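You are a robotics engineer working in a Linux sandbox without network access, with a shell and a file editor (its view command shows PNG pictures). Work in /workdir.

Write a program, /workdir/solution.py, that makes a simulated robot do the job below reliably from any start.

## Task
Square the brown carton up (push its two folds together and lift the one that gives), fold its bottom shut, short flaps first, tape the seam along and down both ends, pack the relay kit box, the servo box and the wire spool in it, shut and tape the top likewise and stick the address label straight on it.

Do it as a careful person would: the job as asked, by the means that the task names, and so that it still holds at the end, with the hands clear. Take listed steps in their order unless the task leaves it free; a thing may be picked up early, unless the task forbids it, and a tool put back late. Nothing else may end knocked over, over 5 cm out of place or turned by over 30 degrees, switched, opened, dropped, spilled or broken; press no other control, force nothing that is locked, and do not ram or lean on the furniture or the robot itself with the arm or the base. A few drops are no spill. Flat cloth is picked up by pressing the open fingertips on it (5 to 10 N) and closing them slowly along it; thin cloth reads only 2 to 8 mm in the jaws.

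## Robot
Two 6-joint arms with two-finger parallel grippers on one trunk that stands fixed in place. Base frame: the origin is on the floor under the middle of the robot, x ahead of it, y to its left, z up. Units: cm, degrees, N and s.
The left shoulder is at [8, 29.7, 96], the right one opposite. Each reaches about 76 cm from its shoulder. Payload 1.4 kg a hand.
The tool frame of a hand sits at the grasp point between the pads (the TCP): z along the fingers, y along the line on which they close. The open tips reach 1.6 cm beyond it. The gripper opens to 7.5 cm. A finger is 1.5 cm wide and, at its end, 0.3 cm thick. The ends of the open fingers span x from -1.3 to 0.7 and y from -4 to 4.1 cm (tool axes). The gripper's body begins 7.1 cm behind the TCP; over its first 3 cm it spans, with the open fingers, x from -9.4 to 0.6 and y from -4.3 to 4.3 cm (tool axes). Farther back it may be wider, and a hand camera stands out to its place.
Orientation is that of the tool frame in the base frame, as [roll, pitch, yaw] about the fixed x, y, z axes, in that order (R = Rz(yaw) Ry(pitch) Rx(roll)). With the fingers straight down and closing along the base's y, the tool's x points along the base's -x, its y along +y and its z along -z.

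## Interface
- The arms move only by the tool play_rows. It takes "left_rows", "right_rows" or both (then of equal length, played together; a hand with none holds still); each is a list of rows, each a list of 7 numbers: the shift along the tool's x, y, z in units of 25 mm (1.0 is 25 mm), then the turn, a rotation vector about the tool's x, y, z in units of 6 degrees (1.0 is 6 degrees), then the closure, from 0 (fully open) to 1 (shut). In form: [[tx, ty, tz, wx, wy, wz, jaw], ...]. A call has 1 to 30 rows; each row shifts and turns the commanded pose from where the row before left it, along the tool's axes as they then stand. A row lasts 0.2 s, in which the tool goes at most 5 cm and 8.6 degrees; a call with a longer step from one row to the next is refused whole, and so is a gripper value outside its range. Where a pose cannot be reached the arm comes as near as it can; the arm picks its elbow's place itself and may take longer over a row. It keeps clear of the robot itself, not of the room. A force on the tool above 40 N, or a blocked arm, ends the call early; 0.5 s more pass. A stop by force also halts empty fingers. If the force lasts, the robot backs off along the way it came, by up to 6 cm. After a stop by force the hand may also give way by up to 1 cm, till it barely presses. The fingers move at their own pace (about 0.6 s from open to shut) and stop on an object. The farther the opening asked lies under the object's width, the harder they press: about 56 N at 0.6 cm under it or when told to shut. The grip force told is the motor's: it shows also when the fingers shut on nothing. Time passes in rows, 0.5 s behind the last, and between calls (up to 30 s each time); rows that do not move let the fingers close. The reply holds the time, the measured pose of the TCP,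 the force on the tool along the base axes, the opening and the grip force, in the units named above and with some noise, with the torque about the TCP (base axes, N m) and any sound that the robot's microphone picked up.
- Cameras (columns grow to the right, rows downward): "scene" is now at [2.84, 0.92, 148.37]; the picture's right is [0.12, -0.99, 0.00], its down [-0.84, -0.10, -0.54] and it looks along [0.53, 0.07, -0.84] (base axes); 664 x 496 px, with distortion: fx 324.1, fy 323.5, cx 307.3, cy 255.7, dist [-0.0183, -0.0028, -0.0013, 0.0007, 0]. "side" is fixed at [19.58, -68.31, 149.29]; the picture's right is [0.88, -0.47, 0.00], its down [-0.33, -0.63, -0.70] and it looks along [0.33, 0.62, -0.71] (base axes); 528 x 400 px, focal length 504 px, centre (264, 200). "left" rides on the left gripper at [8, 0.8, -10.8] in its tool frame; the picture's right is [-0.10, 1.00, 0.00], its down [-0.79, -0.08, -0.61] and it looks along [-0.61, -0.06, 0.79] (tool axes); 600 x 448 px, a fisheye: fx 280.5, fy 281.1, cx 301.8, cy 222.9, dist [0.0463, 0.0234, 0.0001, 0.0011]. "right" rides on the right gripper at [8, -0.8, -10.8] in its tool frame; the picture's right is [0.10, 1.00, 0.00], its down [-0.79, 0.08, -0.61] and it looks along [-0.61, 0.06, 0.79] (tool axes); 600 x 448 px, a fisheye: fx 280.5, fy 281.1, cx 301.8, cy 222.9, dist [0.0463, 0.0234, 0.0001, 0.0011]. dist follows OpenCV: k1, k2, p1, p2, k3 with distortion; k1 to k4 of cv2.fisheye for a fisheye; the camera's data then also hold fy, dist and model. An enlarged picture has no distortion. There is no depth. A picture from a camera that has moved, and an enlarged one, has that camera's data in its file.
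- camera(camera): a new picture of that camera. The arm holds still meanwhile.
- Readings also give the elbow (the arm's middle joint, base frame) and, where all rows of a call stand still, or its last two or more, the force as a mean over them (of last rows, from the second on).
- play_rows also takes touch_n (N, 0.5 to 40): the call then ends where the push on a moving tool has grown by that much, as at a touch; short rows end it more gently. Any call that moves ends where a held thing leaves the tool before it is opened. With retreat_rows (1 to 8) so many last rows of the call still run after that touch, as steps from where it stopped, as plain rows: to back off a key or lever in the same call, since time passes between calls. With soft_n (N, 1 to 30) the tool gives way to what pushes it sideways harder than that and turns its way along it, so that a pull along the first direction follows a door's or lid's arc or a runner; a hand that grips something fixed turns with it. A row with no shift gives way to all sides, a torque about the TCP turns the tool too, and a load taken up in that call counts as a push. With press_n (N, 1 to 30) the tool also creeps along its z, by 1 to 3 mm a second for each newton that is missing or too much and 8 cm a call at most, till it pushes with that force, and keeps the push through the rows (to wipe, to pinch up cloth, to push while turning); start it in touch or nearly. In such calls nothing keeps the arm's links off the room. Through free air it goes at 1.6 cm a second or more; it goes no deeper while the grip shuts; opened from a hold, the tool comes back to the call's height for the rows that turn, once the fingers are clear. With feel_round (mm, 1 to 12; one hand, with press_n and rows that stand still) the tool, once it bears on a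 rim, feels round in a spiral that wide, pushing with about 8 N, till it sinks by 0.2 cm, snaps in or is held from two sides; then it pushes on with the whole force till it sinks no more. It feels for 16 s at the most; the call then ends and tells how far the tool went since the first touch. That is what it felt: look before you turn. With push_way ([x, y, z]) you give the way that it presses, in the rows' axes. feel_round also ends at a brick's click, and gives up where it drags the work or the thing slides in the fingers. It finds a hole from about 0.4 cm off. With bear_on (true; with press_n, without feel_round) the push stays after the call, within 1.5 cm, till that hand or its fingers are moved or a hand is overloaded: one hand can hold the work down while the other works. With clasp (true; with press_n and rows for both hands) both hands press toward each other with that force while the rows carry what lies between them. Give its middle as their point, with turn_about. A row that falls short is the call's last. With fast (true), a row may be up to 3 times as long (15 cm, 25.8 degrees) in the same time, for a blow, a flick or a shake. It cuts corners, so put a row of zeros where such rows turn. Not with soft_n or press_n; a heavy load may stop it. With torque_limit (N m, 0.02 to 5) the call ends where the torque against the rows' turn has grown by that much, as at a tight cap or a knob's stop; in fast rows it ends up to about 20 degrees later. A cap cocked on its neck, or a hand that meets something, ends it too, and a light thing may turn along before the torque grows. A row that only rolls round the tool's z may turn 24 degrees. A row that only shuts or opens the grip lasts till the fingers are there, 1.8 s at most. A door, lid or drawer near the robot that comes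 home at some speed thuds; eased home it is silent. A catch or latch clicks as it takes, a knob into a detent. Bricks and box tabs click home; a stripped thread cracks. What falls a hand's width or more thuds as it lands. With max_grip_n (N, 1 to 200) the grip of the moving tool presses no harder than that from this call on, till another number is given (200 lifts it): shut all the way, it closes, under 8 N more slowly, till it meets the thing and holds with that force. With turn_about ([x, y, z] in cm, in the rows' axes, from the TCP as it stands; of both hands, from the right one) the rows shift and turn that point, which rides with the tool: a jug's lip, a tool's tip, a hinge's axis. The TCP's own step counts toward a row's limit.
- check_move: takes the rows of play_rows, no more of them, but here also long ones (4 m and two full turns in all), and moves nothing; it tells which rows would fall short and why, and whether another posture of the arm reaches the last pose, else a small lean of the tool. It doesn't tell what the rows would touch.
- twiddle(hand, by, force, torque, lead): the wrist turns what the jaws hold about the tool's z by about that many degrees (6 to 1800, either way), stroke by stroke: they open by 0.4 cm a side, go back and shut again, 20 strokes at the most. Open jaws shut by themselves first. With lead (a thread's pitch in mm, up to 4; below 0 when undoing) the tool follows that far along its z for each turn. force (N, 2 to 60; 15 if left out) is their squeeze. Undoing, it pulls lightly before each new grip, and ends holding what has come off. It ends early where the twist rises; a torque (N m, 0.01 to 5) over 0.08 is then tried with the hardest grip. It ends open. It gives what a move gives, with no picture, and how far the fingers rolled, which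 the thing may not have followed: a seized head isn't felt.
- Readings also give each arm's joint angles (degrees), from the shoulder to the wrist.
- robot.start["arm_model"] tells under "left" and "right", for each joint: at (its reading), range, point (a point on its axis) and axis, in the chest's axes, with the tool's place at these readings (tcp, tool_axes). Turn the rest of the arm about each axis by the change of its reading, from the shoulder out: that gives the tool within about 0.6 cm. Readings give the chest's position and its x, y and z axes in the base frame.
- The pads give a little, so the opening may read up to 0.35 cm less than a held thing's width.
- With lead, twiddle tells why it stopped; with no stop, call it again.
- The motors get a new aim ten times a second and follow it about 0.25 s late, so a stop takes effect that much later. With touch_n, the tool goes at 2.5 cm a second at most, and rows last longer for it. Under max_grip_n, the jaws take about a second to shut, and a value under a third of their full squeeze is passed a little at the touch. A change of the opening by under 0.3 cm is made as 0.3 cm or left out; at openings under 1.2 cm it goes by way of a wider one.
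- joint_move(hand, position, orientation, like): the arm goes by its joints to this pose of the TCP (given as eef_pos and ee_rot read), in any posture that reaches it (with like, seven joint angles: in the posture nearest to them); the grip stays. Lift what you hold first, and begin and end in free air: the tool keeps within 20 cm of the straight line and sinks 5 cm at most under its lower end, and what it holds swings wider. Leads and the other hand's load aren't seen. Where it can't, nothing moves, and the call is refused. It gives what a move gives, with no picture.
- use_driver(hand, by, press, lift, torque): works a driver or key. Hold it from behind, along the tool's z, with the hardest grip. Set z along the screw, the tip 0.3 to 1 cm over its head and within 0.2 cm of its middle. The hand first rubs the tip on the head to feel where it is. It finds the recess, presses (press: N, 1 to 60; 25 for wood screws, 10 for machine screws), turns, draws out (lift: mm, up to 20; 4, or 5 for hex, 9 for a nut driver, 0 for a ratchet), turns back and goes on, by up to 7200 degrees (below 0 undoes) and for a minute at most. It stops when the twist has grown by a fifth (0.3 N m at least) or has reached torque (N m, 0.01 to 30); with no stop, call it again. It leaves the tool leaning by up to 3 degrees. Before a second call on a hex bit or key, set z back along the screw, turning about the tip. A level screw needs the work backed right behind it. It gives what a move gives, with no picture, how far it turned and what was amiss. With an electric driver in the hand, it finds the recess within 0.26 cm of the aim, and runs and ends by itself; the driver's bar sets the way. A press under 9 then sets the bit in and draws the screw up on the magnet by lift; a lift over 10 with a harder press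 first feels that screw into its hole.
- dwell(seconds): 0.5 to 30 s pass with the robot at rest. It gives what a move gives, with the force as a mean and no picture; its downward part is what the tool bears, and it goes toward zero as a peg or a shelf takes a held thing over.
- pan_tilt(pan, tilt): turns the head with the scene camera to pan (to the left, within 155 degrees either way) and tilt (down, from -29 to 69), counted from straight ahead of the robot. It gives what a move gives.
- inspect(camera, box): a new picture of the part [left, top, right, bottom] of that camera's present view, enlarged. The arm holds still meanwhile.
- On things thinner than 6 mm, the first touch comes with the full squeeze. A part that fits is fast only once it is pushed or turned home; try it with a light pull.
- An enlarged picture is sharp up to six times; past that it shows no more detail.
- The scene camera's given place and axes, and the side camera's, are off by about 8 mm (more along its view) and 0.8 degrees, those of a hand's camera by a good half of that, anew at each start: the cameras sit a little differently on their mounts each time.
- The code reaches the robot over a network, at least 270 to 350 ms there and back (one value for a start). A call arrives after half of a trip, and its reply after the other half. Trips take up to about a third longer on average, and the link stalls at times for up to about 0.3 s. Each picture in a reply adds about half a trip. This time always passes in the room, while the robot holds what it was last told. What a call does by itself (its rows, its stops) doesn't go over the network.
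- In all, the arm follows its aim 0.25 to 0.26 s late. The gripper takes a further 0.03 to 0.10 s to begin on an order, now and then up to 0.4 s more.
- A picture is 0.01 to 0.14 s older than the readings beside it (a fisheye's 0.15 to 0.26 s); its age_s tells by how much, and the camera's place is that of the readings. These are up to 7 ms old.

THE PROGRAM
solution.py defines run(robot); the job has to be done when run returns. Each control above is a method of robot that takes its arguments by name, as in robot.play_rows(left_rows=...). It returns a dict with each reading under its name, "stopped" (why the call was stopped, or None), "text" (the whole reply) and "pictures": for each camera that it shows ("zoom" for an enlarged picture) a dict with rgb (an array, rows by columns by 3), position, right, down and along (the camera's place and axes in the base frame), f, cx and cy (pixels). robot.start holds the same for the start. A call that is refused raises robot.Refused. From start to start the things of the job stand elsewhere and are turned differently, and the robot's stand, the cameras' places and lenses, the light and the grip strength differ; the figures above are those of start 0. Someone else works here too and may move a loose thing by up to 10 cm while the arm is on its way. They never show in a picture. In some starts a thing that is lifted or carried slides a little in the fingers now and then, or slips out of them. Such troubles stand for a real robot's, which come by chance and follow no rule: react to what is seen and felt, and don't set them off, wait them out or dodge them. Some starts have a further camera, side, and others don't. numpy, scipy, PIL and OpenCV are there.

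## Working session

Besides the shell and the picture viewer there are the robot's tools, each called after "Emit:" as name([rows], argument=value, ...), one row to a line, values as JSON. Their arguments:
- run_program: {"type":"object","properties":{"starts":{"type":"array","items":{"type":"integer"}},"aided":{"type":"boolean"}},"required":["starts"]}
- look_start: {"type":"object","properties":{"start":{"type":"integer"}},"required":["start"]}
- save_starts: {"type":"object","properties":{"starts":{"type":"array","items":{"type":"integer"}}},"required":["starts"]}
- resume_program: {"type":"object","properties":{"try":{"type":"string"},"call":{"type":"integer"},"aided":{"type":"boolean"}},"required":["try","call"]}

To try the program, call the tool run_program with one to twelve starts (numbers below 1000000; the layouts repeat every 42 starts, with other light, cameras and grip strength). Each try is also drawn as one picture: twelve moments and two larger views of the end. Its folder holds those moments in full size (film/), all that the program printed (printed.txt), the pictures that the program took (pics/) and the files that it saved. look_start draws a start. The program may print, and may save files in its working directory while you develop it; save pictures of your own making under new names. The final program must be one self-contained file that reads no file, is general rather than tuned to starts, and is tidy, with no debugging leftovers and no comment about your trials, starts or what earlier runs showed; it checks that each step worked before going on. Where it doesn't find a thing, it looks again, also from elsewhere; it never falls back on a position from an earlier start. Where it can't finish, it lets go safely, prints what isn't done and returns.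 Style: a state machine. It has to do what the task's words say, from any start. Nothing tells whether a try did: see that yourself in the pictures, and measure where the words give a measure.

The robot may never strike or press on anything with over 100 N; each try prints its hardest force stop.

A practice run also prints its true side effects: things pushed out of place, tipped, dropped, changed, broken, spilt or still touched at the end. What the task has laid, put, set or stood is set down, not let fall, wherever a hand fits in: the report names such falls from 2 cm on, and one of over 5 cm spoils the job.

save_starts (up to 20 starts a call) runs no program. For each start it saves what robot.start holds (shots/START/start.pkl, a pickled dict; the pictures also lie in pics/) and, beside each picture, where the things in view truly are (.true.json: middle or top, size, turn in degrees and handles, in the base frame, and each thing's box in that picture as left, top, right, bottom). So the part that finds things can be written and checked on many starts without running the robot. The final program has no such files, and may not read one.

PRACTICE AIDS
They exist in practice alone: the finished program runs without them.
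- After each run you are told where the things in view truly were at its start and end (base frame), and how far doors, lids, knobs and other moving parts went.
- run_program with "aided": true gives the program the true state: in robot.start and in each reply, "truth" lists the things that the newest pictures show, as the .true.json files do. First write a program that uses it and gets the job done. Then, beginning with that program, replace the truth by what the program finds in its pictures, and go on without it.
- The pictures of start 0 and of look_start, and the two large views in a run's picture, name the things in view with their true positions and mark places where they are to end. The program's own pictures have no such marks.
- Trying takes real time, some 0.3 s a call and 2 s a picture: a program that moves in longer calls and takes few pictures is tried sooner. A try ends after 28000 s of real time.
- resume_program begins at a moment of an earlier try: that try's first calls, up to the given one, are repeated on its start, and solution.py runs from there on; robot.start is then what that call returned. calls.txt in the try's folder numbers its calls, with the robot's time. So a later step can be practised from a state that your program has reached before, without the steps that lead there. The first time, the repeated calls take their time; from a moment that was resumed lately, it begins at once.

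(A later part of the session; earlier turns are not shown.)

```bash
cd /workdir && cat src/h_plans.py src/g_room.py src/e_carton.py
```

```text
# ---------------------------------------------------------------- planning the work on the carton

FLAP_BITE = 1.7                                         # the grasp point lies so far inside a flap's edge
PINCH_OPEN, PINCH_SHUT, PINCH_DEPTH = 7.2, 2.1, 3.0
WIDEST_CORNER = 135


def apply(R, v):
    return (R @ v[..., None])[..., 0]


def stations(room, carton, ideal, spread=30):
    """Free places for the carton, those nearest to the ideal one first."""
    x, y, off = grid(np.arange(29, 66, 3), np.arange(-36, 37, 3), np.arange(-spread, spread + 1, 10))
    course = ideal[2] + off + np.round(0.5 * (np.degrees(np.arctan2(y, x)) - heading(ideal)))
    points = carton.but(place=vec(0, 0, 0)).frame()[::3] @ np.swapaxes(rz(course), 1, 2) + np.stack([x, y, 0 * x], -1)[:, None]
    free = np.minimum(gap(np.insert(points, 3, 0, axis=-1), room.boxes()[1:] + [PLATE]), 3 * room.on_table(points).min(-1) + 4)
    cost = np.hypot(x - ideal[0], y - ideal[1]) / 4 + np.abs(off) / 10 + np.maximum(6 - free, 0) / 2
    return [carton.but(place=vec(x[k], y[k], course[k])) for k in np.argsort(cost)[:300] if free[k] > 1.5]


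def first_good(candidates, plan, good=1.0, patience=40):
    """The first candidate whose plan scores well, or else the best of those tried, with its plan."""
    best = None, None
    for count, candidate in enumerate(candidates):
        made = plan(candidate)
        if made and (not best[1] or made.score > best[1].score):
            best = candidate, made
        if best[1] and best[1].score >= good * (1 - count / patience):
            break
    return best


def fold_arc(flat, tip, angles):
    """The way of a fingertip that lifts the fold which gives, from where it touches."""
    angles = np.array(angles, float)[:, None]
    return tip[..., None, :] + (WIDTH + 0.2) * ((cos(angles) - 1) * flat.R[:, 0] + np.maximum(sin(angles) - 0.035, 0) * Z)


def plan_squaring(room, flat):
    """The left fingertip stands behind one fold while the right one pushes the other and lifts it."""
    if room.room_round(flat.but(corner=105)) < 0.5:
        return None
    courses = []
    for hand, tilts, best_tilt in ((LEFT, (21, 27, 33), 33), (RIGHT, (8, 14), 8)):
        s = SIGN[hand]
        off, tilt, lean = grid((-3, -1.5, 0, 1.5, 3), tilts, range(0, 61, 10))
        R = (rz(flat.place[2] + 90) @ rx(-s * tilt) @ ry(-lean) @ DOWN)[:, None]
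        tip = placed(np.stack([0 * off - s * (LENGTH + WIDTH + 2.8) / 2, off, 0 * off + 0.2], -1), flat.place)
        way = tip[:, None] + 0 * fold_arc(flat, tip, [0] * 5) if hand == LEFT else fold_arc(flat, tip, (0, 30, 60, 85, 110))
        cost = np.abs(off) / 10 + np.abs(tilt - best_tilt) / 15 + np.abs(lean - 30) / 100
        courses.append(Courses(hand, way - R @ TIP, R, cost).clear(room.boxes()[1:]).clear(room.boxes()[:1], part=BEYOND_FINGERS))
    return best_pair(*courses, count=4)


def plan_drag(room, flat, goal):
    """Two fingertips press on the flat carton and slide it."""
    course = [flat.toward(goal, share) for share in np.linspace(0, 1, 4)]
    if not room.lets_through(course):
        return None
    pairs = []
    for swing in (0, -25, 25):
        line = heading(flat.centre) / 2 + swing - (goal.place[2] - flat.place[2]) / 2
        courses = []
        for hand in HANDS:
            tips = np.array([c.centre + 9 * SIGN[hand] * rz(line + c.place[2] - flat.place[2]) @ Y for c in course])
            tips[:, 2] = TABLE + 1
            yaw, pitch = grid(range(-90, 91, 15), range(40, 91, 10))
            R = pointing(yaw, pitch)[:, None]
            courses.append(Courses(hand, tips - R @ TIP, R, (90 - pitch) / 100).clear(room.boxes(), part=BEYOND_FINGERS))
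        pairs.append(best_pair(*courses, count=8))
    return top(pairs)


def flap_courses(room, hand, carton, course, wall, lift, cost=0.0):
    """Ways to hold a flap while the carton goes through a course; the first and last poses are clear of the flap."""
    off, lean, flip = grid(np.arange(-4.5, 4.6, 1.5) * (1.5 if wall in LONG else 1), range(-75, 76, 15), (0, 180))
    course = [carton] + course + course[-1:]
    axes = np.array([c.axes[4 + wall] for c in course])
    p = np.array([c.middles[4 + wall] for c in course]) + (FLAP / 2 - FLAP_BITE) * axes[..., 2]
    p[0], p[-1] = (p[0] + p[1]) / 2 + 4.5 * axes[0, :, 2], p[-1] + 4.3 * axes[-1, :, 2]
    p[2:-2, 2] += lift
    axes[0] = axes[1]
    courses = Courses(hand, p + off[:, None, None] * axes[..., 0], axes @ (ry(lean) @ DOWN @ rz(flip))[:, None],
                      cost + np.abs(lean) / 150 + np.abs(off) / 20, 3.5)
    for step in (1, len(course) // 2, -2):
        courses.clear(course[step].panels([4 + wall]), [step], BEYOND_FINGERS)
        courses.clear(course[step].panels(set(range(12)) - {4 + wall}), [step], slack=0.3)
    return courses.clear(room.boxes())


def plan_carry(room, carton, goal):
    """One hand takes the carton by an open flap and turns, tips or slides it to the goal.

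    A lying carton is taken by its upper flap, which bends up to meet the slanting hand."""
    shares = np.linspace(0, 1, 7)
    course = [carton.toward(goal, share) for share in shares]
    if not room.lets_through(course):
        return None
    if carton.tilt == 0:
        walls = [wall for wall in WALLS if carton.flaps[wall] < 30]
        return top((flap_courses(room, hand, carton, course, wall, 0.2).best() for hand in HANDS for wall in walls), goal)
    plans = []
    for bend in (20, 30, 40):
        bent = [c.folded([2], -bend * (1 - share)) for c, share in zip(course, shares)]
        plans += [flap_courses(room, hand, carton, bent, 2, 0.4, bend / 60).best() for hand in HANDS]
    return top(plans, goal)


def plan_shear(room, carton, corner):
    """The hands hold opposite flaps and shear the tube to the given corner and back to square."""
    pairs = []
    for share in (0.5, 0, 1):
        corners = np.r_[np.linspace(carton.corner, corner, 5), (corner + 90) / 2, 90]
        course = [carton.but(corner=c, place=carton.place - share * (c - carton.corner) * Z) for c in corners]
        if room.lets_through(course):
            pairs += [best_pair(flap_courses(room, LEFT, carton, course, wall, 0.1),
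                                flap_courses(room, RIGHT, carton, course, (wall + 2) % 4, 0.1), 12, course[-1])
                      for wall in WALLS if carton.outward(wall)[1] > -0.3]
    return top(pairs)


def flap_arc(carton, wall, angles, radius):
    """Points on the outside of a flap at the given angles."""
    angles, out = np.array(angles, float)[:, None], carton.outward(wall)
    return carton.hinges[4 + wall] + radius * (cos(angles) * Z - sin(angles) * out) + 0.5 * (cos(angles) * out + sin(angles) * Z)


def facing_walls(carton, walls):
    """For each hand the wall that lies on its side."""
    order = sorted(walls, key=lambda wall: -(carton.outward(wall) @ rz(heading(carton.centre) / 2))[1])
    return dict(zip(HANDS, order))


def plan_short(room, carton):
    """Each open hand folds a short flap in with one finger, then pinches it against its wall."""
    courses = []
    for hand, wall in facing_walls(carton, SHORT).items():
        off, lean, slant, flip = grid(np.arange(-4, 4.1, 1), range(-30, 31, 5), (0, 20, 40), (0, 180))
        frame, out, hinge = carton.axes[wall], carton.outward(wall), carton.hinges[4 + wall]
        pinch = hinge - ((PINCH_OPEN + PINCH_SHUT) / 2 - BOARD) * out
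        inner = np.vstack([flap_arc(carton, wall, (-25, 10, 50, 90), 5.5), pinch - PINCH_DEPTH * Z, pinch + 3 * Z])
        R = frame @ rx(-slant[:, None] * vec(1, 1, 0.8, 0.3, 0, 0.3)) @ (ry(lean) @ DOWN @ rz(flip))[:, None]
        outer = R[..., 1] * np.sign(R[..., 1] @ out)[..., None]
        p = inner + PINCH_OPEN / 2 * outer - R @ TIP + off[:, None, None] * frame[:, 0]
        cost = np.abs(off) / 20 + np.abs(lean) / 100 + slant / 200
        courses.append(Courses(hand, p, R, cost, PINCH_OPEN).clear(carton.panels([0, 2, 4, 6]), weight=1.5).clear(room.boxes()))
    return best_pair(*courses, count=10)


LONG_ANGLES, LONG_RADIUS = (-30, 0, 25, 50, 75, 90), 6.0


def plan_long(room, carton):
    """Each closed hand folds a long flap down; the last pose stands against the wall below that flap."""
    courses = []
    for hand, wall in facing_walls(carton, LONG).items():
        yaw, pitch, roll = grid(range(-180, 180, 15), range(30, 91, 10), range(-105, 106, 15))
        R = pointing(yaw, pitch, roll)[:, None]
        tips = np.vstack([flap_arc(carton, wall, LONG_ANGLES, LONG_RADIUS), flap_arc(carton, wall, [0], -0.3)])
        one = Courses(hand, tips - R @ TIP, R, np.abs(roll) / 500 + 1 + R[:, 0, :, 2] @ unit(carton.outward(wall) + Z))
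        for step, angle in ((1, 0), (3, 50), (5, 90), (6, 0)):
            flap = carton.folded(LONG, angle).panels([4 + wall])
            one.clear(flap, [step], FINGERS, 3, 0.35).clear(flap, [step], BEYOND_FINGERS)
        beyond = Box(carton.centre - 11.5 * carton.outward(wall), [30, 10, 40], carton.R)
        courses.append(one.clear([beyond] + room.boxes() + carton.panels(WALLS), part=BEYOND_FINGERS))
    return best_pair(*courses, count=6)


def plan_clasp(room, carton, goal):
    """The fingertips clasp the short walls and carry the carton; the first and last poses stand off the walls."""
    course = [carton.toward(goal, share) for share in np.linspace(0, 1, 7)]
    if not room.lets_through(course):
        return None
    course = course[:1] * 2 + course + course[-1:] * 2
    frames, lift = np.array([c.R for c in course]), np.r_[0, 0, [1.5] * 7, 0, 0][:, None] * Z
    courses = []
    for hand, wall in facing_walls(carton, SHORT).items():
        side = 2 - wall
        swing, slant, roll = grid(range(-180, 180, 15), (25, 35, 45, 55), range(-180, 180, 30))
        R = frames @ (rx(swing) @ pointing(90 + 90 * side, slant, roll))[:, None]
        off = side * (LENGTH / 2 + BOARD + np.r_[3, np.zeros(9), 3])
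        p = np.array([c.at(x, 0, -1) for c, x in zip(course, off)]) + lift - R @ TIP
        one = Courses(hand, p, R, slant / 200).clear(room.boxes())
        for step in (1, 5, 9):
            one.clear([course[step].hull()], [step], BEYOND_FINGERS, slack=0.5)
        courses.append(one)
    return best_pair(*courses, count=6, goal=goal)


def plan_move(room, carton, goal):
    """Moves the standing carton by an open flap, or clasped when it has none."""
    return (plan_carry if carton.flaps[:4].min() < 30 else plan_clasp)(room, carton, goal)


def weakest(main, *others):
    """The main plan, scored by the worst of it and of the others, which are only made when needed."""
    for other in others:
        other = main and other()
        main = other and main._replace(score=min(main.score, other.score))
    return main


# ---------------------------------------------------------------- what stands where

SOLIDS = {                                              # centre, half sizes and corner radius, in a thing's own axes
    **{name: [(half[2] * Z, half, half[0] * (name == SPOOL))] for name, (_, half) in ITEMS.items()},
    'label': [((3.4, 0, 3.8), (5.1, 6, 3.8), 0), ((0, 0, FEED_HEIGHT), (5.7, 3.8, 0.1), 0)],
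    'gun': [((0, 0, 2.5), (6.3, 1.1, 2.5), 0), ((12.9, 1.45, 3), (5.3, 5.3, 3), 5.3), ((19.5, -2.3, 2.9), (5, 3.6, 2.9), 1)],
    'leaflet': [((11 + 1.2 * k, 0, 2.2 + 4.4 * k), (11 - 0.4 * k, 22, 2.3), 0) for k in range(6)],
    'wall': [((0, 20, 30), (150, 20, 80), 0)],
}


class Room:
    """The places (x, y, heading) of the things, and of the table's near edge, heading across the table."""

    def __init__(self):
        self.places, self.edge = {}, None

    def boxes(self, *without):
        boxes = [Box([50, 0, TABLE - 20], [200, 200, 20])]
        for name, place in self.places.items():
            if name not in without:
                boxes += [Box(placed(np.array(c, float), place), half, rz(place[2]), corner) for c, half, corner in SOLIDS[name]]
        return boxes

    def on_table(self, points):
        return (points - vec(*self.edge[:2], TABLE)) @ rz(self.edge[2])[:, 0]

    def room_round(self, carton):
        """How far the carton keeps from the things, the robot and the table's edge."""
        points = carton.frame()
        low = points[points[:, 2] < TABLE + 2]
        return min(gap(np.c_[points, 0 * points[:, 0]], self.boxes()[1:] + [PLATE]), self.on_table(low).min() + 2.5)

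    def lets_through(self, course):
        need = min(0.8, self.room_round(course[0]) - 0.3)
        return all(self.room_round(carton) > need for carton in course[1:])


class Courses:
    """Candidate courses of poses (candidate, step) for one hand, with the room (cm) that the tightest pose of each leaves.

    Six degrees of a joint's play count as a centimetre."""

    def __init__(self, hand, p, R, cost=0.0, opening=0.0, load=()):
        self.hand, self.opening, self.load = hand, opening, load
        self.p = np.broadcast_to(p, np.broadcast_shapes(p.shape, R.shape[:-1]))
        self.R = np.broadcast_to(R, self.p.shape + (3,))
        self.q, spare = inverse(hand, self.p, self.R)
        self.room = np.minimum(spare, 84 - np.abs(self.q[..., 4] - 90)).min(-1) / 6
        self.cost, self.checks = cost + 0 * self.room, []
        self.clear(BODY, part=UP_TO_WRIST, slack=0.3)

    def clear(self, boxes, steps=slice(None), part=slice(None), weight=1.0, slack=0.0):
        """Asks that a part of the arm keeps clear of the boxes at some steps."""
        self.checks.append((boxes, steps, part, weight, slack))
        return self

    def ranked(self, count=1, enough=2.0):
        """The best courses; the checks are made lazily, most promising courses first."""
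        hope = np.minimum(self.room, enough) - self.cost
        order = [k for k in np.argsort(-hope) if self.room[k] > 0]
        found = []
        for first in range(0, len(order), 60):
            some = order[first:first + 60]
            if len(found) == count and found[-1].score >= hope[some[0]]:
                break
            balls, room = arm_balls(self.hand, self.q[some], self.opening, self.load), self.room[some]
            for boxes, steps, part, weight, slack in self.checks:
                alive = room > 0
                if alive.any():
                    room[alive] = np.minimum(room[alive], weight * (gap(balls[alive][:, steps, part], boxes).min(-1) + slack))
            found += [Plan(min(r, enough) - self.cost[k], {self.hand: list(zip(self.p[k], self.R[k]))}, b, k)
                      for k, r, b in zip(some, room, balls) if r > 0]
            found = sorted(found, key=lambda plan: -plan.score)[:count]
        return found

    def best(self, enough=2.0):
        return (self.ranked(1, enough) or [None])[0]


Plan = namedtuple('Plan', 'score poses balls number goal', defaults=(None,) * 3)     # poses: a course for each hand
FINGERS, BEYOND_TIPS, BEYOND_FINGERS = slice(TIP_BALLS, FINGER_BALLS), slice(TIP_BALLS, None), slice(FINGER_BALLS, None)


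def top(plans, goal=None):
    best = max((plan for plan in plans if plan), key=lambda plan: plan.score, default=None)
    return best._replace(goal=goal) if best and goal else best


def best_pair(first, second, count, goal=None):
    """The best two courses that keep the hands apart when they are played together."""
    ones = first.ranked(count)
    twos = second.ranked(count) if ones else []
    best = None
    for a, b in sorted(((a, b) for a in ones for b in twos), key=lambda two: -two[0].score - two[1].score)[:200]:
        apart = ball_gap(a.balls, b.balls).min() - 0.5
        score = min(a.score, b.score, apart)
        if apart > 0 and (best is None or score > best.score):
            best = Plan(score, {**a.poses, **b.poses}, goal=goal)
            if score < apart:
                break
    return best


# ---------------------------------------------------------------- the carton

LENGTH, WIDTH, DEPTH, FLAP, BOARD = 21.0, 15.0, 10.1, 7.5, 0.33
FLOOR = 2 * BOARD
LONG, SHORT = [0, 2], [1, 3]                            # numbers of the walls
WALLS, FLAPS, FAR_FLAPS = range(4), range(4, 8), range(8, 12)       # numbers of the panels


class Carton:
    """Four walls, hinged to a parallelogram, with four flaps at each end; it rests on the table at (x, y, heading).

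    Its x runs along the seam and its z to the end that is being worked on; `tilt` turns it about x, to 90 when it lies on
    a long wall. `corner` is 2 when it is flat and 90 when it is square. Flaps are open at 0 and shut at 90; the first four
    belong to the working end. `contents` holds the places of the packed things in the carton's own axes."""

    def __init__(self, place, tilt=0.0, corner=90.0, flaps=(0,) * 8, contents=()):
        self.place, self.tilt, self.corner, self.flaps = np.array(place, float), tilt, corner, np.array(flaps, float)
        self.R, self.contents = rz(place[2]) @ rx(tilt), dict(contents)
        across = vec(cos(corner), sin(corner), 0)
        way = np.tile([X, across, -X, -across], (3, 1))
        out, up, short = np.cross(way, Z), np.repeat([1, 1, -1], 4)[:, None] * Z, np.arange(12) % 2
        angle = np.r_[np.zeros(4), self.flaps][:, None]
        along, face = cos(angle) * up - sin(angle) * out, cos(angle) * out + sin(angle) * up
        flap = np.arange(12) > 3
        hinges = np.tile([-WIDTH * across, LENGTH * X, WIDTH * across, -LENGTH * X], (3, 1)) / 2
        hinges += up * np.where(flap, DEPTH / 2 - BOARD * short, -DEPTH / 2)[:, None]
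        self.half = np.c_[np.where(short, WIDTH, LENGTH) / 2 - 0.2 * flap * (1 + short), np.full(12, BOARD / 2),
                          np.where(flap, FLAP, DEPTH) / 2]
        self.axes = self.R @ np.stack([np.cross(face, along), face, along], -1)
        middles = (hinges + along * self.half[:, 2:] + face * BOARD / 2) @ self.R.T
        points = middles[:, None] + (CUBE * self.half[:, None]) @ np.swapaxes(self.axes, 1, 2)
        self.centre = vec(place[0], place[1], TABLE - points[..., 2].min())
        self.hinges, self.middles, self.points = self.centre + hinges @ self.R.T, self.centre + middles, self.centre + points

    def but(self, **changes):
        return Carton(**{**{key: getattr(self, key) for key in ('place', 'tilt', 'corner', 'flaps', 'contents')}, **changes})

    def folded(self, walls, angle):
        flaps = self.flaps.copy()
        flaps[walls] = angle
        return self.but(flaps=flaps)

    def toward(self, goal, share):
        return self.but(**{key: (1 - share) * getattr(self, key) + share * getattr(goal, key) for key in ('place', 'tilt', 'corner')})

    def half_turned(self):
        """The same standing carton, counted from its opposite wall."""
        return self.but(place=self.place + vec(0, 0, 180), flaps=self.flaps[[2, 3, 0, 1, 6, 7, 4, 5]],
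                        contents={name: -place for name, place in self.contents.items()})

    def facing(self, course):
        """The same standing carton, with a heading within 90 degrees of `course`."""
        carton = self if abs(wrap(self.place[2] - course)) <= 90 else self.half_turned()
        return carton.but(place=vec(*self.place[:2], course + wrap(carton.place[2] - course)))

    def other_end(self):
        """The same carton, with the other end as the working end."""
        return Carton(self.place, wrap(self.tilt + 180), 180 - self.corner, self.flaps[[6, 5, 4, 7, 2, 1, 0, 3]])

    def at(self, *local):
        return self.centre + self.R @ local

    def on_top(self, x, y, z=0.0):
        """A point counted from the middle of the shut working end."""
        return self.at(x, y, z + DEPTH / 2 + BOARD)

    def loose_flaps(self):
        """The flaps whose angles show from above."""
        if self.tilt or self.flaps[LONG].min() > 80:
            return ()
        return LONG if self.flaps[LONG].max() > 30 else WALLS

    def outward(self, wall):
        return self.axes[wall, :, 1]

    def panels(self, numbers=range(12), padding=0.0):
        """Boxes for the panels, padded on the outside."""
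        return [Box(self.middles[k] + padding / 2 * self.axes[k, :, 1], self.half[k] + padding / 2 * Y, self.axes[k]) for k in numbers]

    def hull(self):
        local = (self.points.reshape(-1, 3) - self.centre) @ self.R
        return Box(self.at(*(local.max(0) + local.min(0)) / 2), np.ptp(local, axis=0) / 2, self.R)

    def frame(self):
        """Points along the edges of the panels."""
        shares = np.array([(x, 0, z) for x in np.linspace(-1, 1, 7) for z in (-1, 1)] + [(-1, 0, 0), (1, 0, 0)])
        return (self.middles[:, None] + (shares * self.half[:, None]) @ np.swapaxes(self.axes, 1, 2)).reshape(-1, 3)
```

```bash
cd /workdir && cat src/a_geom.py src/b_arm.py src/c_motion.py
```

```text
import re
from collections import Counter, namedtuple

import cv2
import numpy as np
from scipy import ndimage, optimize
from scipy.spatial.transform import Rotation

X, Y, Z = np.eye(3)
LEFT, RIGHT = 'left', 'right'
HANDS = (LEFT, RIGHT)
SIGN = {LEFT: 1, RIGHT: -1}
OTHER = {LEFT: RIGHT, RIGHT: LEFT}


class Failed(Exception):
    """A step did not work."""


class Moved(Failed):
    """A thing is no longer where it was seen."""


# ---------------------------------------------------------------- geometry (cm, degrees)

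def vec(*values):
    return np.array(values, float)


def unit(v):
    return v / np.linalg.norm(v, axis=-1, keepdims=True)


def cos(a):
    return np.cos(np.radians(a))


def sin(a):
    return np.sin(np.radians(a))


def wrap(a, period=360):
    return (a + period / 2) % period - period / 2


def heading(v):
    return float(np.degrees(np.arctan2(v[1], v[0])))


def turn(rotvec):
    return Rotation.from_rotvec(np.radians(rotvec)).as_matrix()


def rotvec(R):
    return np.degrees(Rotation.from_matrix(R).as_rotvec())


def rot(axis, angle):
    """Rotations about a coordinate axis (0, 1, 2); the angle may be an array."""
    angle = np.asarray(angle, float)
    R = np.zeros(angle.shape + (3, 3))
    i, j = (axis + 1) % 3, (axis + 2) % 3
    R[..., axis, axis] = 1
    R[..., i, i] = R[..., j, j] = cos(angle)
    R[..., j, i] = sin(angle)
    R[..., i, j] = -sin(angle)
    return R


def rx(angle):
    return rot(0, angle)


def ry(angle):
    return rot(1, angle)


def rz(angle):
    return rot(2, angle)


def grid(*axes):
    """All combinations of the given values, one array for each axis."""
    return [a.ravel().astype(float) for a in np.meshgrid(*axes, indexing='ij')]


def steps_between(a, b, step, angle):
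    need = max(np.linalg.norm(b[0] - a[0]) / step, np.linalg.norm(rotvec(a[1].T @ b[1])) / angle)
    return max(1, int(np.ceil(need - 1e-9)))


def between(a, b, count):
    """Poses from just after a up to b."""
    w = rotvec(a[1].T @ b[1])
    return [(a[0] + (b[0] - a[0]) * k / count, a[1] @ turn(w * k / count)) for k in range(1, count + 1)]


class Box:
    """An oriented box; with `corner` its upright edges are rounded."""

    def __init__(self, centre, half, R=np.eye(3), corner=0.0):
        self.centre, self.half, self.R, self.corner = np.array(centre, float), np.array(half, float), R, corner

    def distance(self, points):
        d = np.abs((points - self.centre) @ self.R) - self.half
        flat = np.hypot(np.maximum(d[..., 0] + self.corner, 0), np.maximum(d[..., 1] + self.corner, 0))
        flat += np.minimum(np.maximum(d[..., 0], d[..., 1]) + self.corner, 0) - self.corner
        return np.hypot(np.maximum(flat, 0), np.maximum(d[..., 2], 0)) + np.minimum(np.maximum(flat, d[..., 2]), 0)


def gap(balls, boxes):
    """Least distance, up to 8 cm, between each set of balls (..., n, 4) and the boxes."""
    least = np.full(balls.shape[:-2], 8.0)
    for box in boxes:
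        local = np.abs((balls[..., :3] - box.centre) @ box.R) - box.half
        rough = np.maximum(np.maximum(local[..., 0], local[..., 1]), local[..., 2]) - balls[..., 3]
        near = rough < least[..., None]
        if near.any():
            rough[near] = box.distance(balls[near][:, :3]) - balls[near][:, 3]
            least = np.minimum(least, rough.min(-1))
    return least


def ball_gap(balls, others):
    d = np.linalg.norm(balls[..., :, None, :3] - others[..., None, :, :3], axis=-1)
    return (d - balls[..., :, None, 3] - others[..., None, :, 3]).min((-1, -2))


# ---------------------------------------------------------------- the arms: kinematics and shape

LIMITS = np.array([[-148, 173], [-88, 118], [2, 175], [-88, 88], [2, 178], [-118, 118]], float)
STIFFNESS = vec(280, 280, 280, 13.5, 13.5, 13.5)        # of the joints, N m / rad
LEVERS = vec(55, 55, 45, 30, 25, 18)                    # cm that the hand sweeps per radian of a joint
TIP = vec(0, 0, 1.6)                                    # the fingertips in the tool frame
DOWN = np.diag([-1.0, 1.0, -1.0])                       # fingers down, hand camera toward the robot
PLATE = Box([0, 0, 81.5], [15.5, 45, 5.3])              # the arms stand on it
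BODY = [Box([0, 0, 81.3], [17, 42, 5])] + [Box([4.5, y, 95], [8.8, 8.8, 9], corner=8.8) for y in (-30, 30)]
FINGER = np.array([(.4, .15, 1.4, .25), (-.3, .15, 1.4, .25), (.4, .35, 0, .4), (-1.4, .35, 0, .4),
                   (.1, .7, -2, .75), (-1.4, .7, -2, .75), (-2.8, .7, -2, .75), (-.3, 1.2, -4.2, 1.2),
                   (-2.8, 1.2, -4.2, 1.2), (-5.3, 1.2, -4.2, 1.2), (-7.8, 1.4, -5.8, 1.3)])
PALM = np.array([(x, y, -7.5, 1.5) for x in (-8, -5.5, -3, -.4) for y in (-3.1, 0, 3.1)]
                + [(-4.2, 0, z, 2.9) for z in (-10.5, -13.5, -16.6)] + [(-7.7, 0, -9.5, 1.8)]
                + [(x, 0, -12.2, .9) for x in (0, 2, 4, 6)] + [(9, 0, -12, 1.9)])
TIP_BALLS, FINGER_BALLS = 8, 22                         # so many leading balls of a hand are fingertips and fingers
UP_TO_WRIST = slice(-10)


def shoulder_base(hand):
    return vec(6, 30 * SIGN[hand], 96)


def forward(hand, q):
    """Joint points, joint axes, TCP and tool axes for joint angles (..., 6)."""
    q, s = np.asarray(q, float), SIGN[hand]
    a = [q[..., k, None] for k in range(6)]
    out = cos(a[0]) * X - s * sin(a[0]) * Y
    across = np.cross(Z, out)
    base = shoulder_base(hand) + 0 * out
    shoulder = base + 2 * out
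    elbow = shoulder + 26.4 * (sin(a[1]) * out + cos(a[1]) * Z)
    fore = a[1] + a[2]
    wrist = elbow + 24.5 * (sin(fore) * out + cos(fore) * Z) + 6 * (sin(fore) * Z - cos(fore) * out)
    pitch = fore + a[3] - 90
    link, up = cos(pitch) * out - sin(pitch) * Z, sin(pitch) * out + cos(pitch) * Z
    hub = wrist + 7.4 * link
    z = sin(a[4]) * link - s * cos(a[4]) * across
    x = -cos(a[5]) * up + s * sin(a[5]) * np.cross(z, up)
    points = np.stack([base, shoulder, elbow, wrist, hub, hub], -2)
    axes = np.stack([-s * Z + 0 * out, across, across, across, s * up, -s * z], -2)
    return points, axes, hub + 16.63 * z + 4.4 * x, np.stack([x, np.cross(z, x), z], -1)


def inverse(hand, p, R):
    """Joint angles for tool poses, and how many degrees they keep from the joints' ends."""
    s, x, z = SIGN[hand], R[..., 0], R[..., 2]
    hub = p - 4.4 * x - 16.63 * z - shoulder_base(hand)
    radius = np.hypot(hub[..., 0], hub[..., 1])
    out = hub * vec(1, 1, 0) / radius[..., None]
    pitch = np.arctan2(-z[..., 2], (z * out).sum(-1))
    side = np.arcsin(np.clip((z * np.cross(Z, out)).sum(-1), -1, 1))
    r, h = radius - 2 - 7.4 * np.cos(pitch), hub[..., 2] + 7.4 * np.sin(pitch)
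    upper, fore = 26.4, np.hypot(24.5, 6)
    bend = np.arccos(np.clip((r * r + h * h - upper ** 2 - fore ** 2) / (2 * upper * fore), -1, 1))
    q2 = np.arctan2(r, h) - np.arctan2(fore * np.sin(bend), upper + fore * np.cos(bend))
    q4 = bend + np.arctan2(6, 24.5)
    x0 = -np.sin(pitch)[..., None] * out - np.cos(pitch)[..., None] * Z
    roll = np.arctan2((x * np.cross(z, x0)).sum(-1), (x * x0).sum(-1))
    q = np.degrees(np.stack([-s * np.arctan2(hub[..., 1], hub[..., 0]), q2, q4,
                             wrap(np.pi / 2 + pitch - q2 - q4, 2 * np.pi), np.pi / 2 + s * side, -s * roll], -1))
    stretch = 8 * (upper + fore - 0.5 - np.hypot(r, h))
    return q, np.minimum(joint_room(q), stretch)


def joint_room(q):
    return np.minimum(q - LIMITS[:, 0], LIMITS[:, 1] - q).min(-1)


def hand_balls(opening, load=()):
    finger = FINGER + vec(0, opening / 2, 0, 0)
    both = np.stack([finger, finger * vec(1, -1, 1, 1)], 1).reshape(-1, 4)
    return np.vstack([both, PALM, np.reshape(load, (-1, 4))])


def arm_balls(hand, q, opening=0.0, load=()):
    """Balls (..., n, 4) that cover the hand, what it carries, and the arm."""
    points, axes, p, R = forward(hand, q)
    local = hand_balls(opening, load)
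    shoulder, elbow, wrist, hub = (points[..., k, :] for k in (1, 2, 3, 4))
    across, up = axes[..., 1, :], SIGN[hand] * axes[..., 4, :]
    crook = elbow + 6 * np.cross(unit(wrist - elbow), across)
    links = [(hub + k * up, 3.2) for k in (4, 7)] + [(wrist + k * across, 3.3) for k in (-1.5, 1.5)]
    links += [((wrist + hub) / 2 + 5 * up, 3.0)]
    links += [(crook + (wrist - crook) * k, 3.7) for k in (0, .2, .4, .6, .8)]
    links += [(shoulder + (elbow - shoulder) * k, 4.3) for k in (.2, .4, .6, .8, 1)]
    centres = np.concatenate([p[..., None, :] + local[:, :3] @ np.swapaxes(R, -1, -2),
                              np.stack([c for c, _ in links], -2)], -2)
    radii = np.r_[local[:, 3], [r for _, r in links]]
    return np.concatenate([centres, np.broadcast_to(radii[:, None], centres.shape[:-1] + (1,))], -1)


def pressing(hand, pose, force, at=TIP):
    """The pose to command so that the soft joints stand at `pose` while the point `at` pushes with `force`."""
    q = inverse(hand, *pose)[0]
    points, axes, p, R = forward(hand, q)
    torque = np.cross(axes, (p + R @ at - points) / 100) @ np.asarray(force, float)
    return forward(hand, np.clip(q + np.degrees(torque / STIFFNESS), *(LIMITS + (2, -2)).T))[2:]


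def pointing(yaw, pitch, roll=0):
    """Tool axes with the fingers toward `yaw`, `pitch` below level; at roll 0 the hand camera is underneath."""
    return rz(yaw) @ ry(np.asarray(pitch) - 90) @ DOWN @ rz(roll)


def tip_at(point, R):
    return point - R @ TIP, R


# ---------------------------------------------------------------- moving the arms

class Arms:
    """Keeps the commanded poses, plans ways round obstacles and plays them as rows."""

    def __init__(self, robot, obstacles):
        self.robot, self.obstacles, self.reply = robot, obstacles, robot.start
        self.aim = {hand: self.pose(hand) for hand in HANDS}
        self.jaw = {hand: 0.0 for hand in HANDS}
        self.load = {hand: () for hand in HANDS}
        self.astray = set()                             # hands whose commanded pose is only roughly known
        self.random = np.random.default_rng(0)

    def pose(self, hand):
        R = Rotation.from_euler('xyz', self.reply[hand + '_ee_rot'], degrees=True).as_matrix()
        return np.array(self.reply[hand + '_eef_pos']), R

    def point(self, hand, local=TIP):
        p, R = self.pose(hand)
        return p + R @ local

    def opening(self, hand):
        return self.reply[hand + '_grip_width']

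    def balls(self, hand):
        return arm_balls(hand, inverse(hand, *self.pose(hand))[0], self.opening(hand), self.load[hand])

    def play(self, paths, jaws=None, jaws_over=(0, 0), **options):
        """Plays lists of poses for one or both hands; the jaws change over the given share of them.

        Returns whether every row ran."""
        count = max(len(path) for path in paths.values())
        before, rows = dict(self.jaw), {}
        self.jaw.update(jaws or {})
        for hand, path in paths.items():
            paths[hand] = path = [self.aim[hand]] + path + path[-1:] * (count - len(path))
            jaw = np.interp(np.arange(1, count + 1) / count, np.add(jaws_over, [-1e-6, 0]), [before[hand], self.jaw[hand]])
            rows[hand] = [[*map(float, a[1].T @ (b[0] - a[0]) / 2.5), *map(float, rotvec(a[1].T @ b[1]) / 6), float(j)]
                          for a, b, j in zip(path, path[1:], jaw)]
            self.aim[hand] = path[-1]
        for first in range(0, count, 30):
            self.reply = self.robot.play_rows(**{h + '_rows': r[first:first + 30] for h, r in rows.items()}, **options)
            stopped = self.reply['stopped']
            if stopped or 'out of reach' in self.reply['text']:
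                row = re.search(r'on the row (\d+)', stopped or '')
                self.astray.update(paths)
                for hand, path in paths.items():
                    self.aim[hand] = self.pose(hand)
                    if row:
                        self.aim[hand] = self._stop_on(path, min(first + int(row.group(1)), count), self.aim[hand][0])
                return False
        return True

    @staticmethod
    def _stop_on(path, row, place):
        start, way = path[max(0, row - 4)][0], path[row][0] - path[max(0, row - 4)][0]
        return start + way * ((place - start) @ way) / max(way @ way, 1e-9), path[row][1]

    def follow(self, stations, step=2.5, jaws=None, **options):
        """Goes in straight lines through stations, each a dict of poses for the hands that move."""
        last, paths = dict(self.aim), {hand: [] for hand in stations[0]}
        for station in stations:
            count = max(steps_between(last[hand], station[hand], step, 3 * min(step, 2.5)) for hand in paths)
            for hand in paths:
                paths[hand] += between(last[hand], station[hand], count)
            last = station
        return self.play(paths, jaws, **options)

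    def line(self, hand, *poses, jaw=None, **options):
        return self.follow([{hand: pose} for pose in poses], jaws=None if jaw is None else {hand: jaw}, **options)

    def shift(self, hand, by, **options):
        return self.line(hand, (self.aim[hand][0] + by, self.aim[hand][1]), **options)

    def grip(self, hands, jaw, **options):
        """Opens or shuts the jaws of hands at rest; returns the narrowest opening."""
        for _ in range(2):
            if self.play({hand: [self.aim[hand]] * 4 for hand in hands}, dict.fromkeys(hands, jaw), **options):
                break
        return min(self.opening(hand) for hand in hands)

    def wait(self, seconds):
        self.reply = self.robot.dwell(seconds=seconds)

    def resettle(self, hand):
        """Makes the commanded pose of a hand in free air known again."""
        if hand in self.astray:
            p, R = self.aim[hand]
            self.reply = self.robot.joint_move(hand=hand, position=p.tolist(), like=np.insert(inverse(hand, p, R)[0], 2, 0).tolist(),
                                               orientation=Rotation.from_matrix(R).as_euler('xyz', degrees=True).tolist())
            self.astray.discard(hand)

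    def travel(self, goals, jaw=None, room=2.0):
        """Takes hands to poses by ways that keep clear of everything: together where they can, else one after the other."""
        for _ in range(3):
            paths = {hand: self._path(hand, goal, jaw, room) for hand, goal in goals.items()}
            count = max(len(path) for path in paths.values())
            if len(paths) == 2:
                balls = [arm_balls(hand, np.array([inverse(hand, *pose)[0] for pose in path + path[-1:] * (count - len(path))]),
                                   7.5, self.load[hand])[:, ::2] for hand, path in paths.items()]
                if ball_gap(*balls).min() < 4:
                    for hand, goal in goals.items():
                        self.travel({hand: goal}, jaw, room)
                    return
            late = 1 - 2 / max(count, 2)
            if self.play(paths, None if jaw is None else dict.fromkeys(goals, jaw), (late, late)):
                return
            room += 1
        raise Failed('an arm is blocked')

    def _path(self, hand, goal, jaw, room):
        opening = self.opening(hand) if jaw is None else max(self.opening(hand), 7.5 * (1 - jaw))
        end, spare = inverse(hand, *goal)
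        if spare < 0:
            raise Failed('a pose is out of reach')
        way, path = self._find_way(hand, inverse(hand, *self.aim[hand])[0], end, opening, room), []
        for a, b in zip(way, way[1:]):
            count = max(1, int(np.abs(np.radians(b - a) * LEVERS).max() / 6))
            while True:
                poses = list(zip(*forward(hand, np.linspace(a, b, count + 1))[2:]))
                if all(steps_between(u, v, 4.2, 8.2) == 1 for u, v in zip(poses, poses[1:])):
                    break
                count += 1 + count // 6
            path += poses[1:] + poses[-1:]
        return path

    def _find_way(self, hand, start, end, opening, room):
        boxes, other = self.obstacles(), self.balls(OTHER[hand])[TIP_BALLS::2] + vec(0, 0, 0, 1)

        def gaps(q):
            balls = arm_balls(hand, q, opening, self.load[hand])
            return np.stack([gap(balls, [box]) for box in boxes] + [gap(balls[..., UP_TO_WRIST, :], BODY), ball_gap(balls, other)], -1)

        def sweep(a, b):
            return np.linalg.norm(np.radians(b - a) * LEVERS, axis=-1)

        ends = [(q, gaps(q) - 0.3) for q in (start, end)]

        def free(a, b):
            q = np.linspace(a, b, 2 + int(sweep(a, b) / 1.5))
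            need = np.minimum(room, np.minimum(*[g + 0.1 * sweep(e, q)[:, None] for e, g in ends]))
            return bool((gaps(q) >= need).all())

        if free(start, end):
            return [start, end]
        trees = [[(start, None)], [(end, None)]]
        for attempt in range(1500):
            tree, opposite = trees[attempt % 2], trees[1 - attempt % 2]
            root = tree[self.random.integers(len(tree))][0]
            target = root + self.random.normal(size=6) * vec(1, 1, 1, 1.5, 1.5, 2) * self.random.uniform(3, 25)
            if attempt < 8:
                p, R = forward(hand, tree[0][0])[2:]
                target = inverse(hand, p + (4 + 2 * attempt) * (Z if attempt % 4 < 2 else -R[:, 2]), R)[0]
            target = np.clip(target, LIMITS[:, 0] + 6, LIMITS[:, 1] - 6)
            target[2], target[4] = max(target[2], 30), np.clip(target[4], 15, 165)
            near = min(tree, key=lambda node: sweep(node[0], target))
            if not free(near[0], target):
                continue
            tree.append((target, near))
            meet = min(opposite, key=lambda node: sweep(node[0], target))
            if free(target, meet[0]):
                way = self._branch(tree[-1])[::-1] + self._branch(meet)
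                way = way[::-1] if attempt % 2 else way
                short = [0]
                while short[-1] < len(way) - 1:
                    here = short[-1]
                    short.append(next(k for k in range(len(way) - 1, here, -1) if k == here + 1 or free(way[here], way[k])))
                return [way[k] for k in short]
        raise Failed('no free way for the %s arm' % hand)

    @staticmethod
    def _branch(node):
        way = []
        while node:
            way.append(node[0])
            node = node[1]
        return way
```

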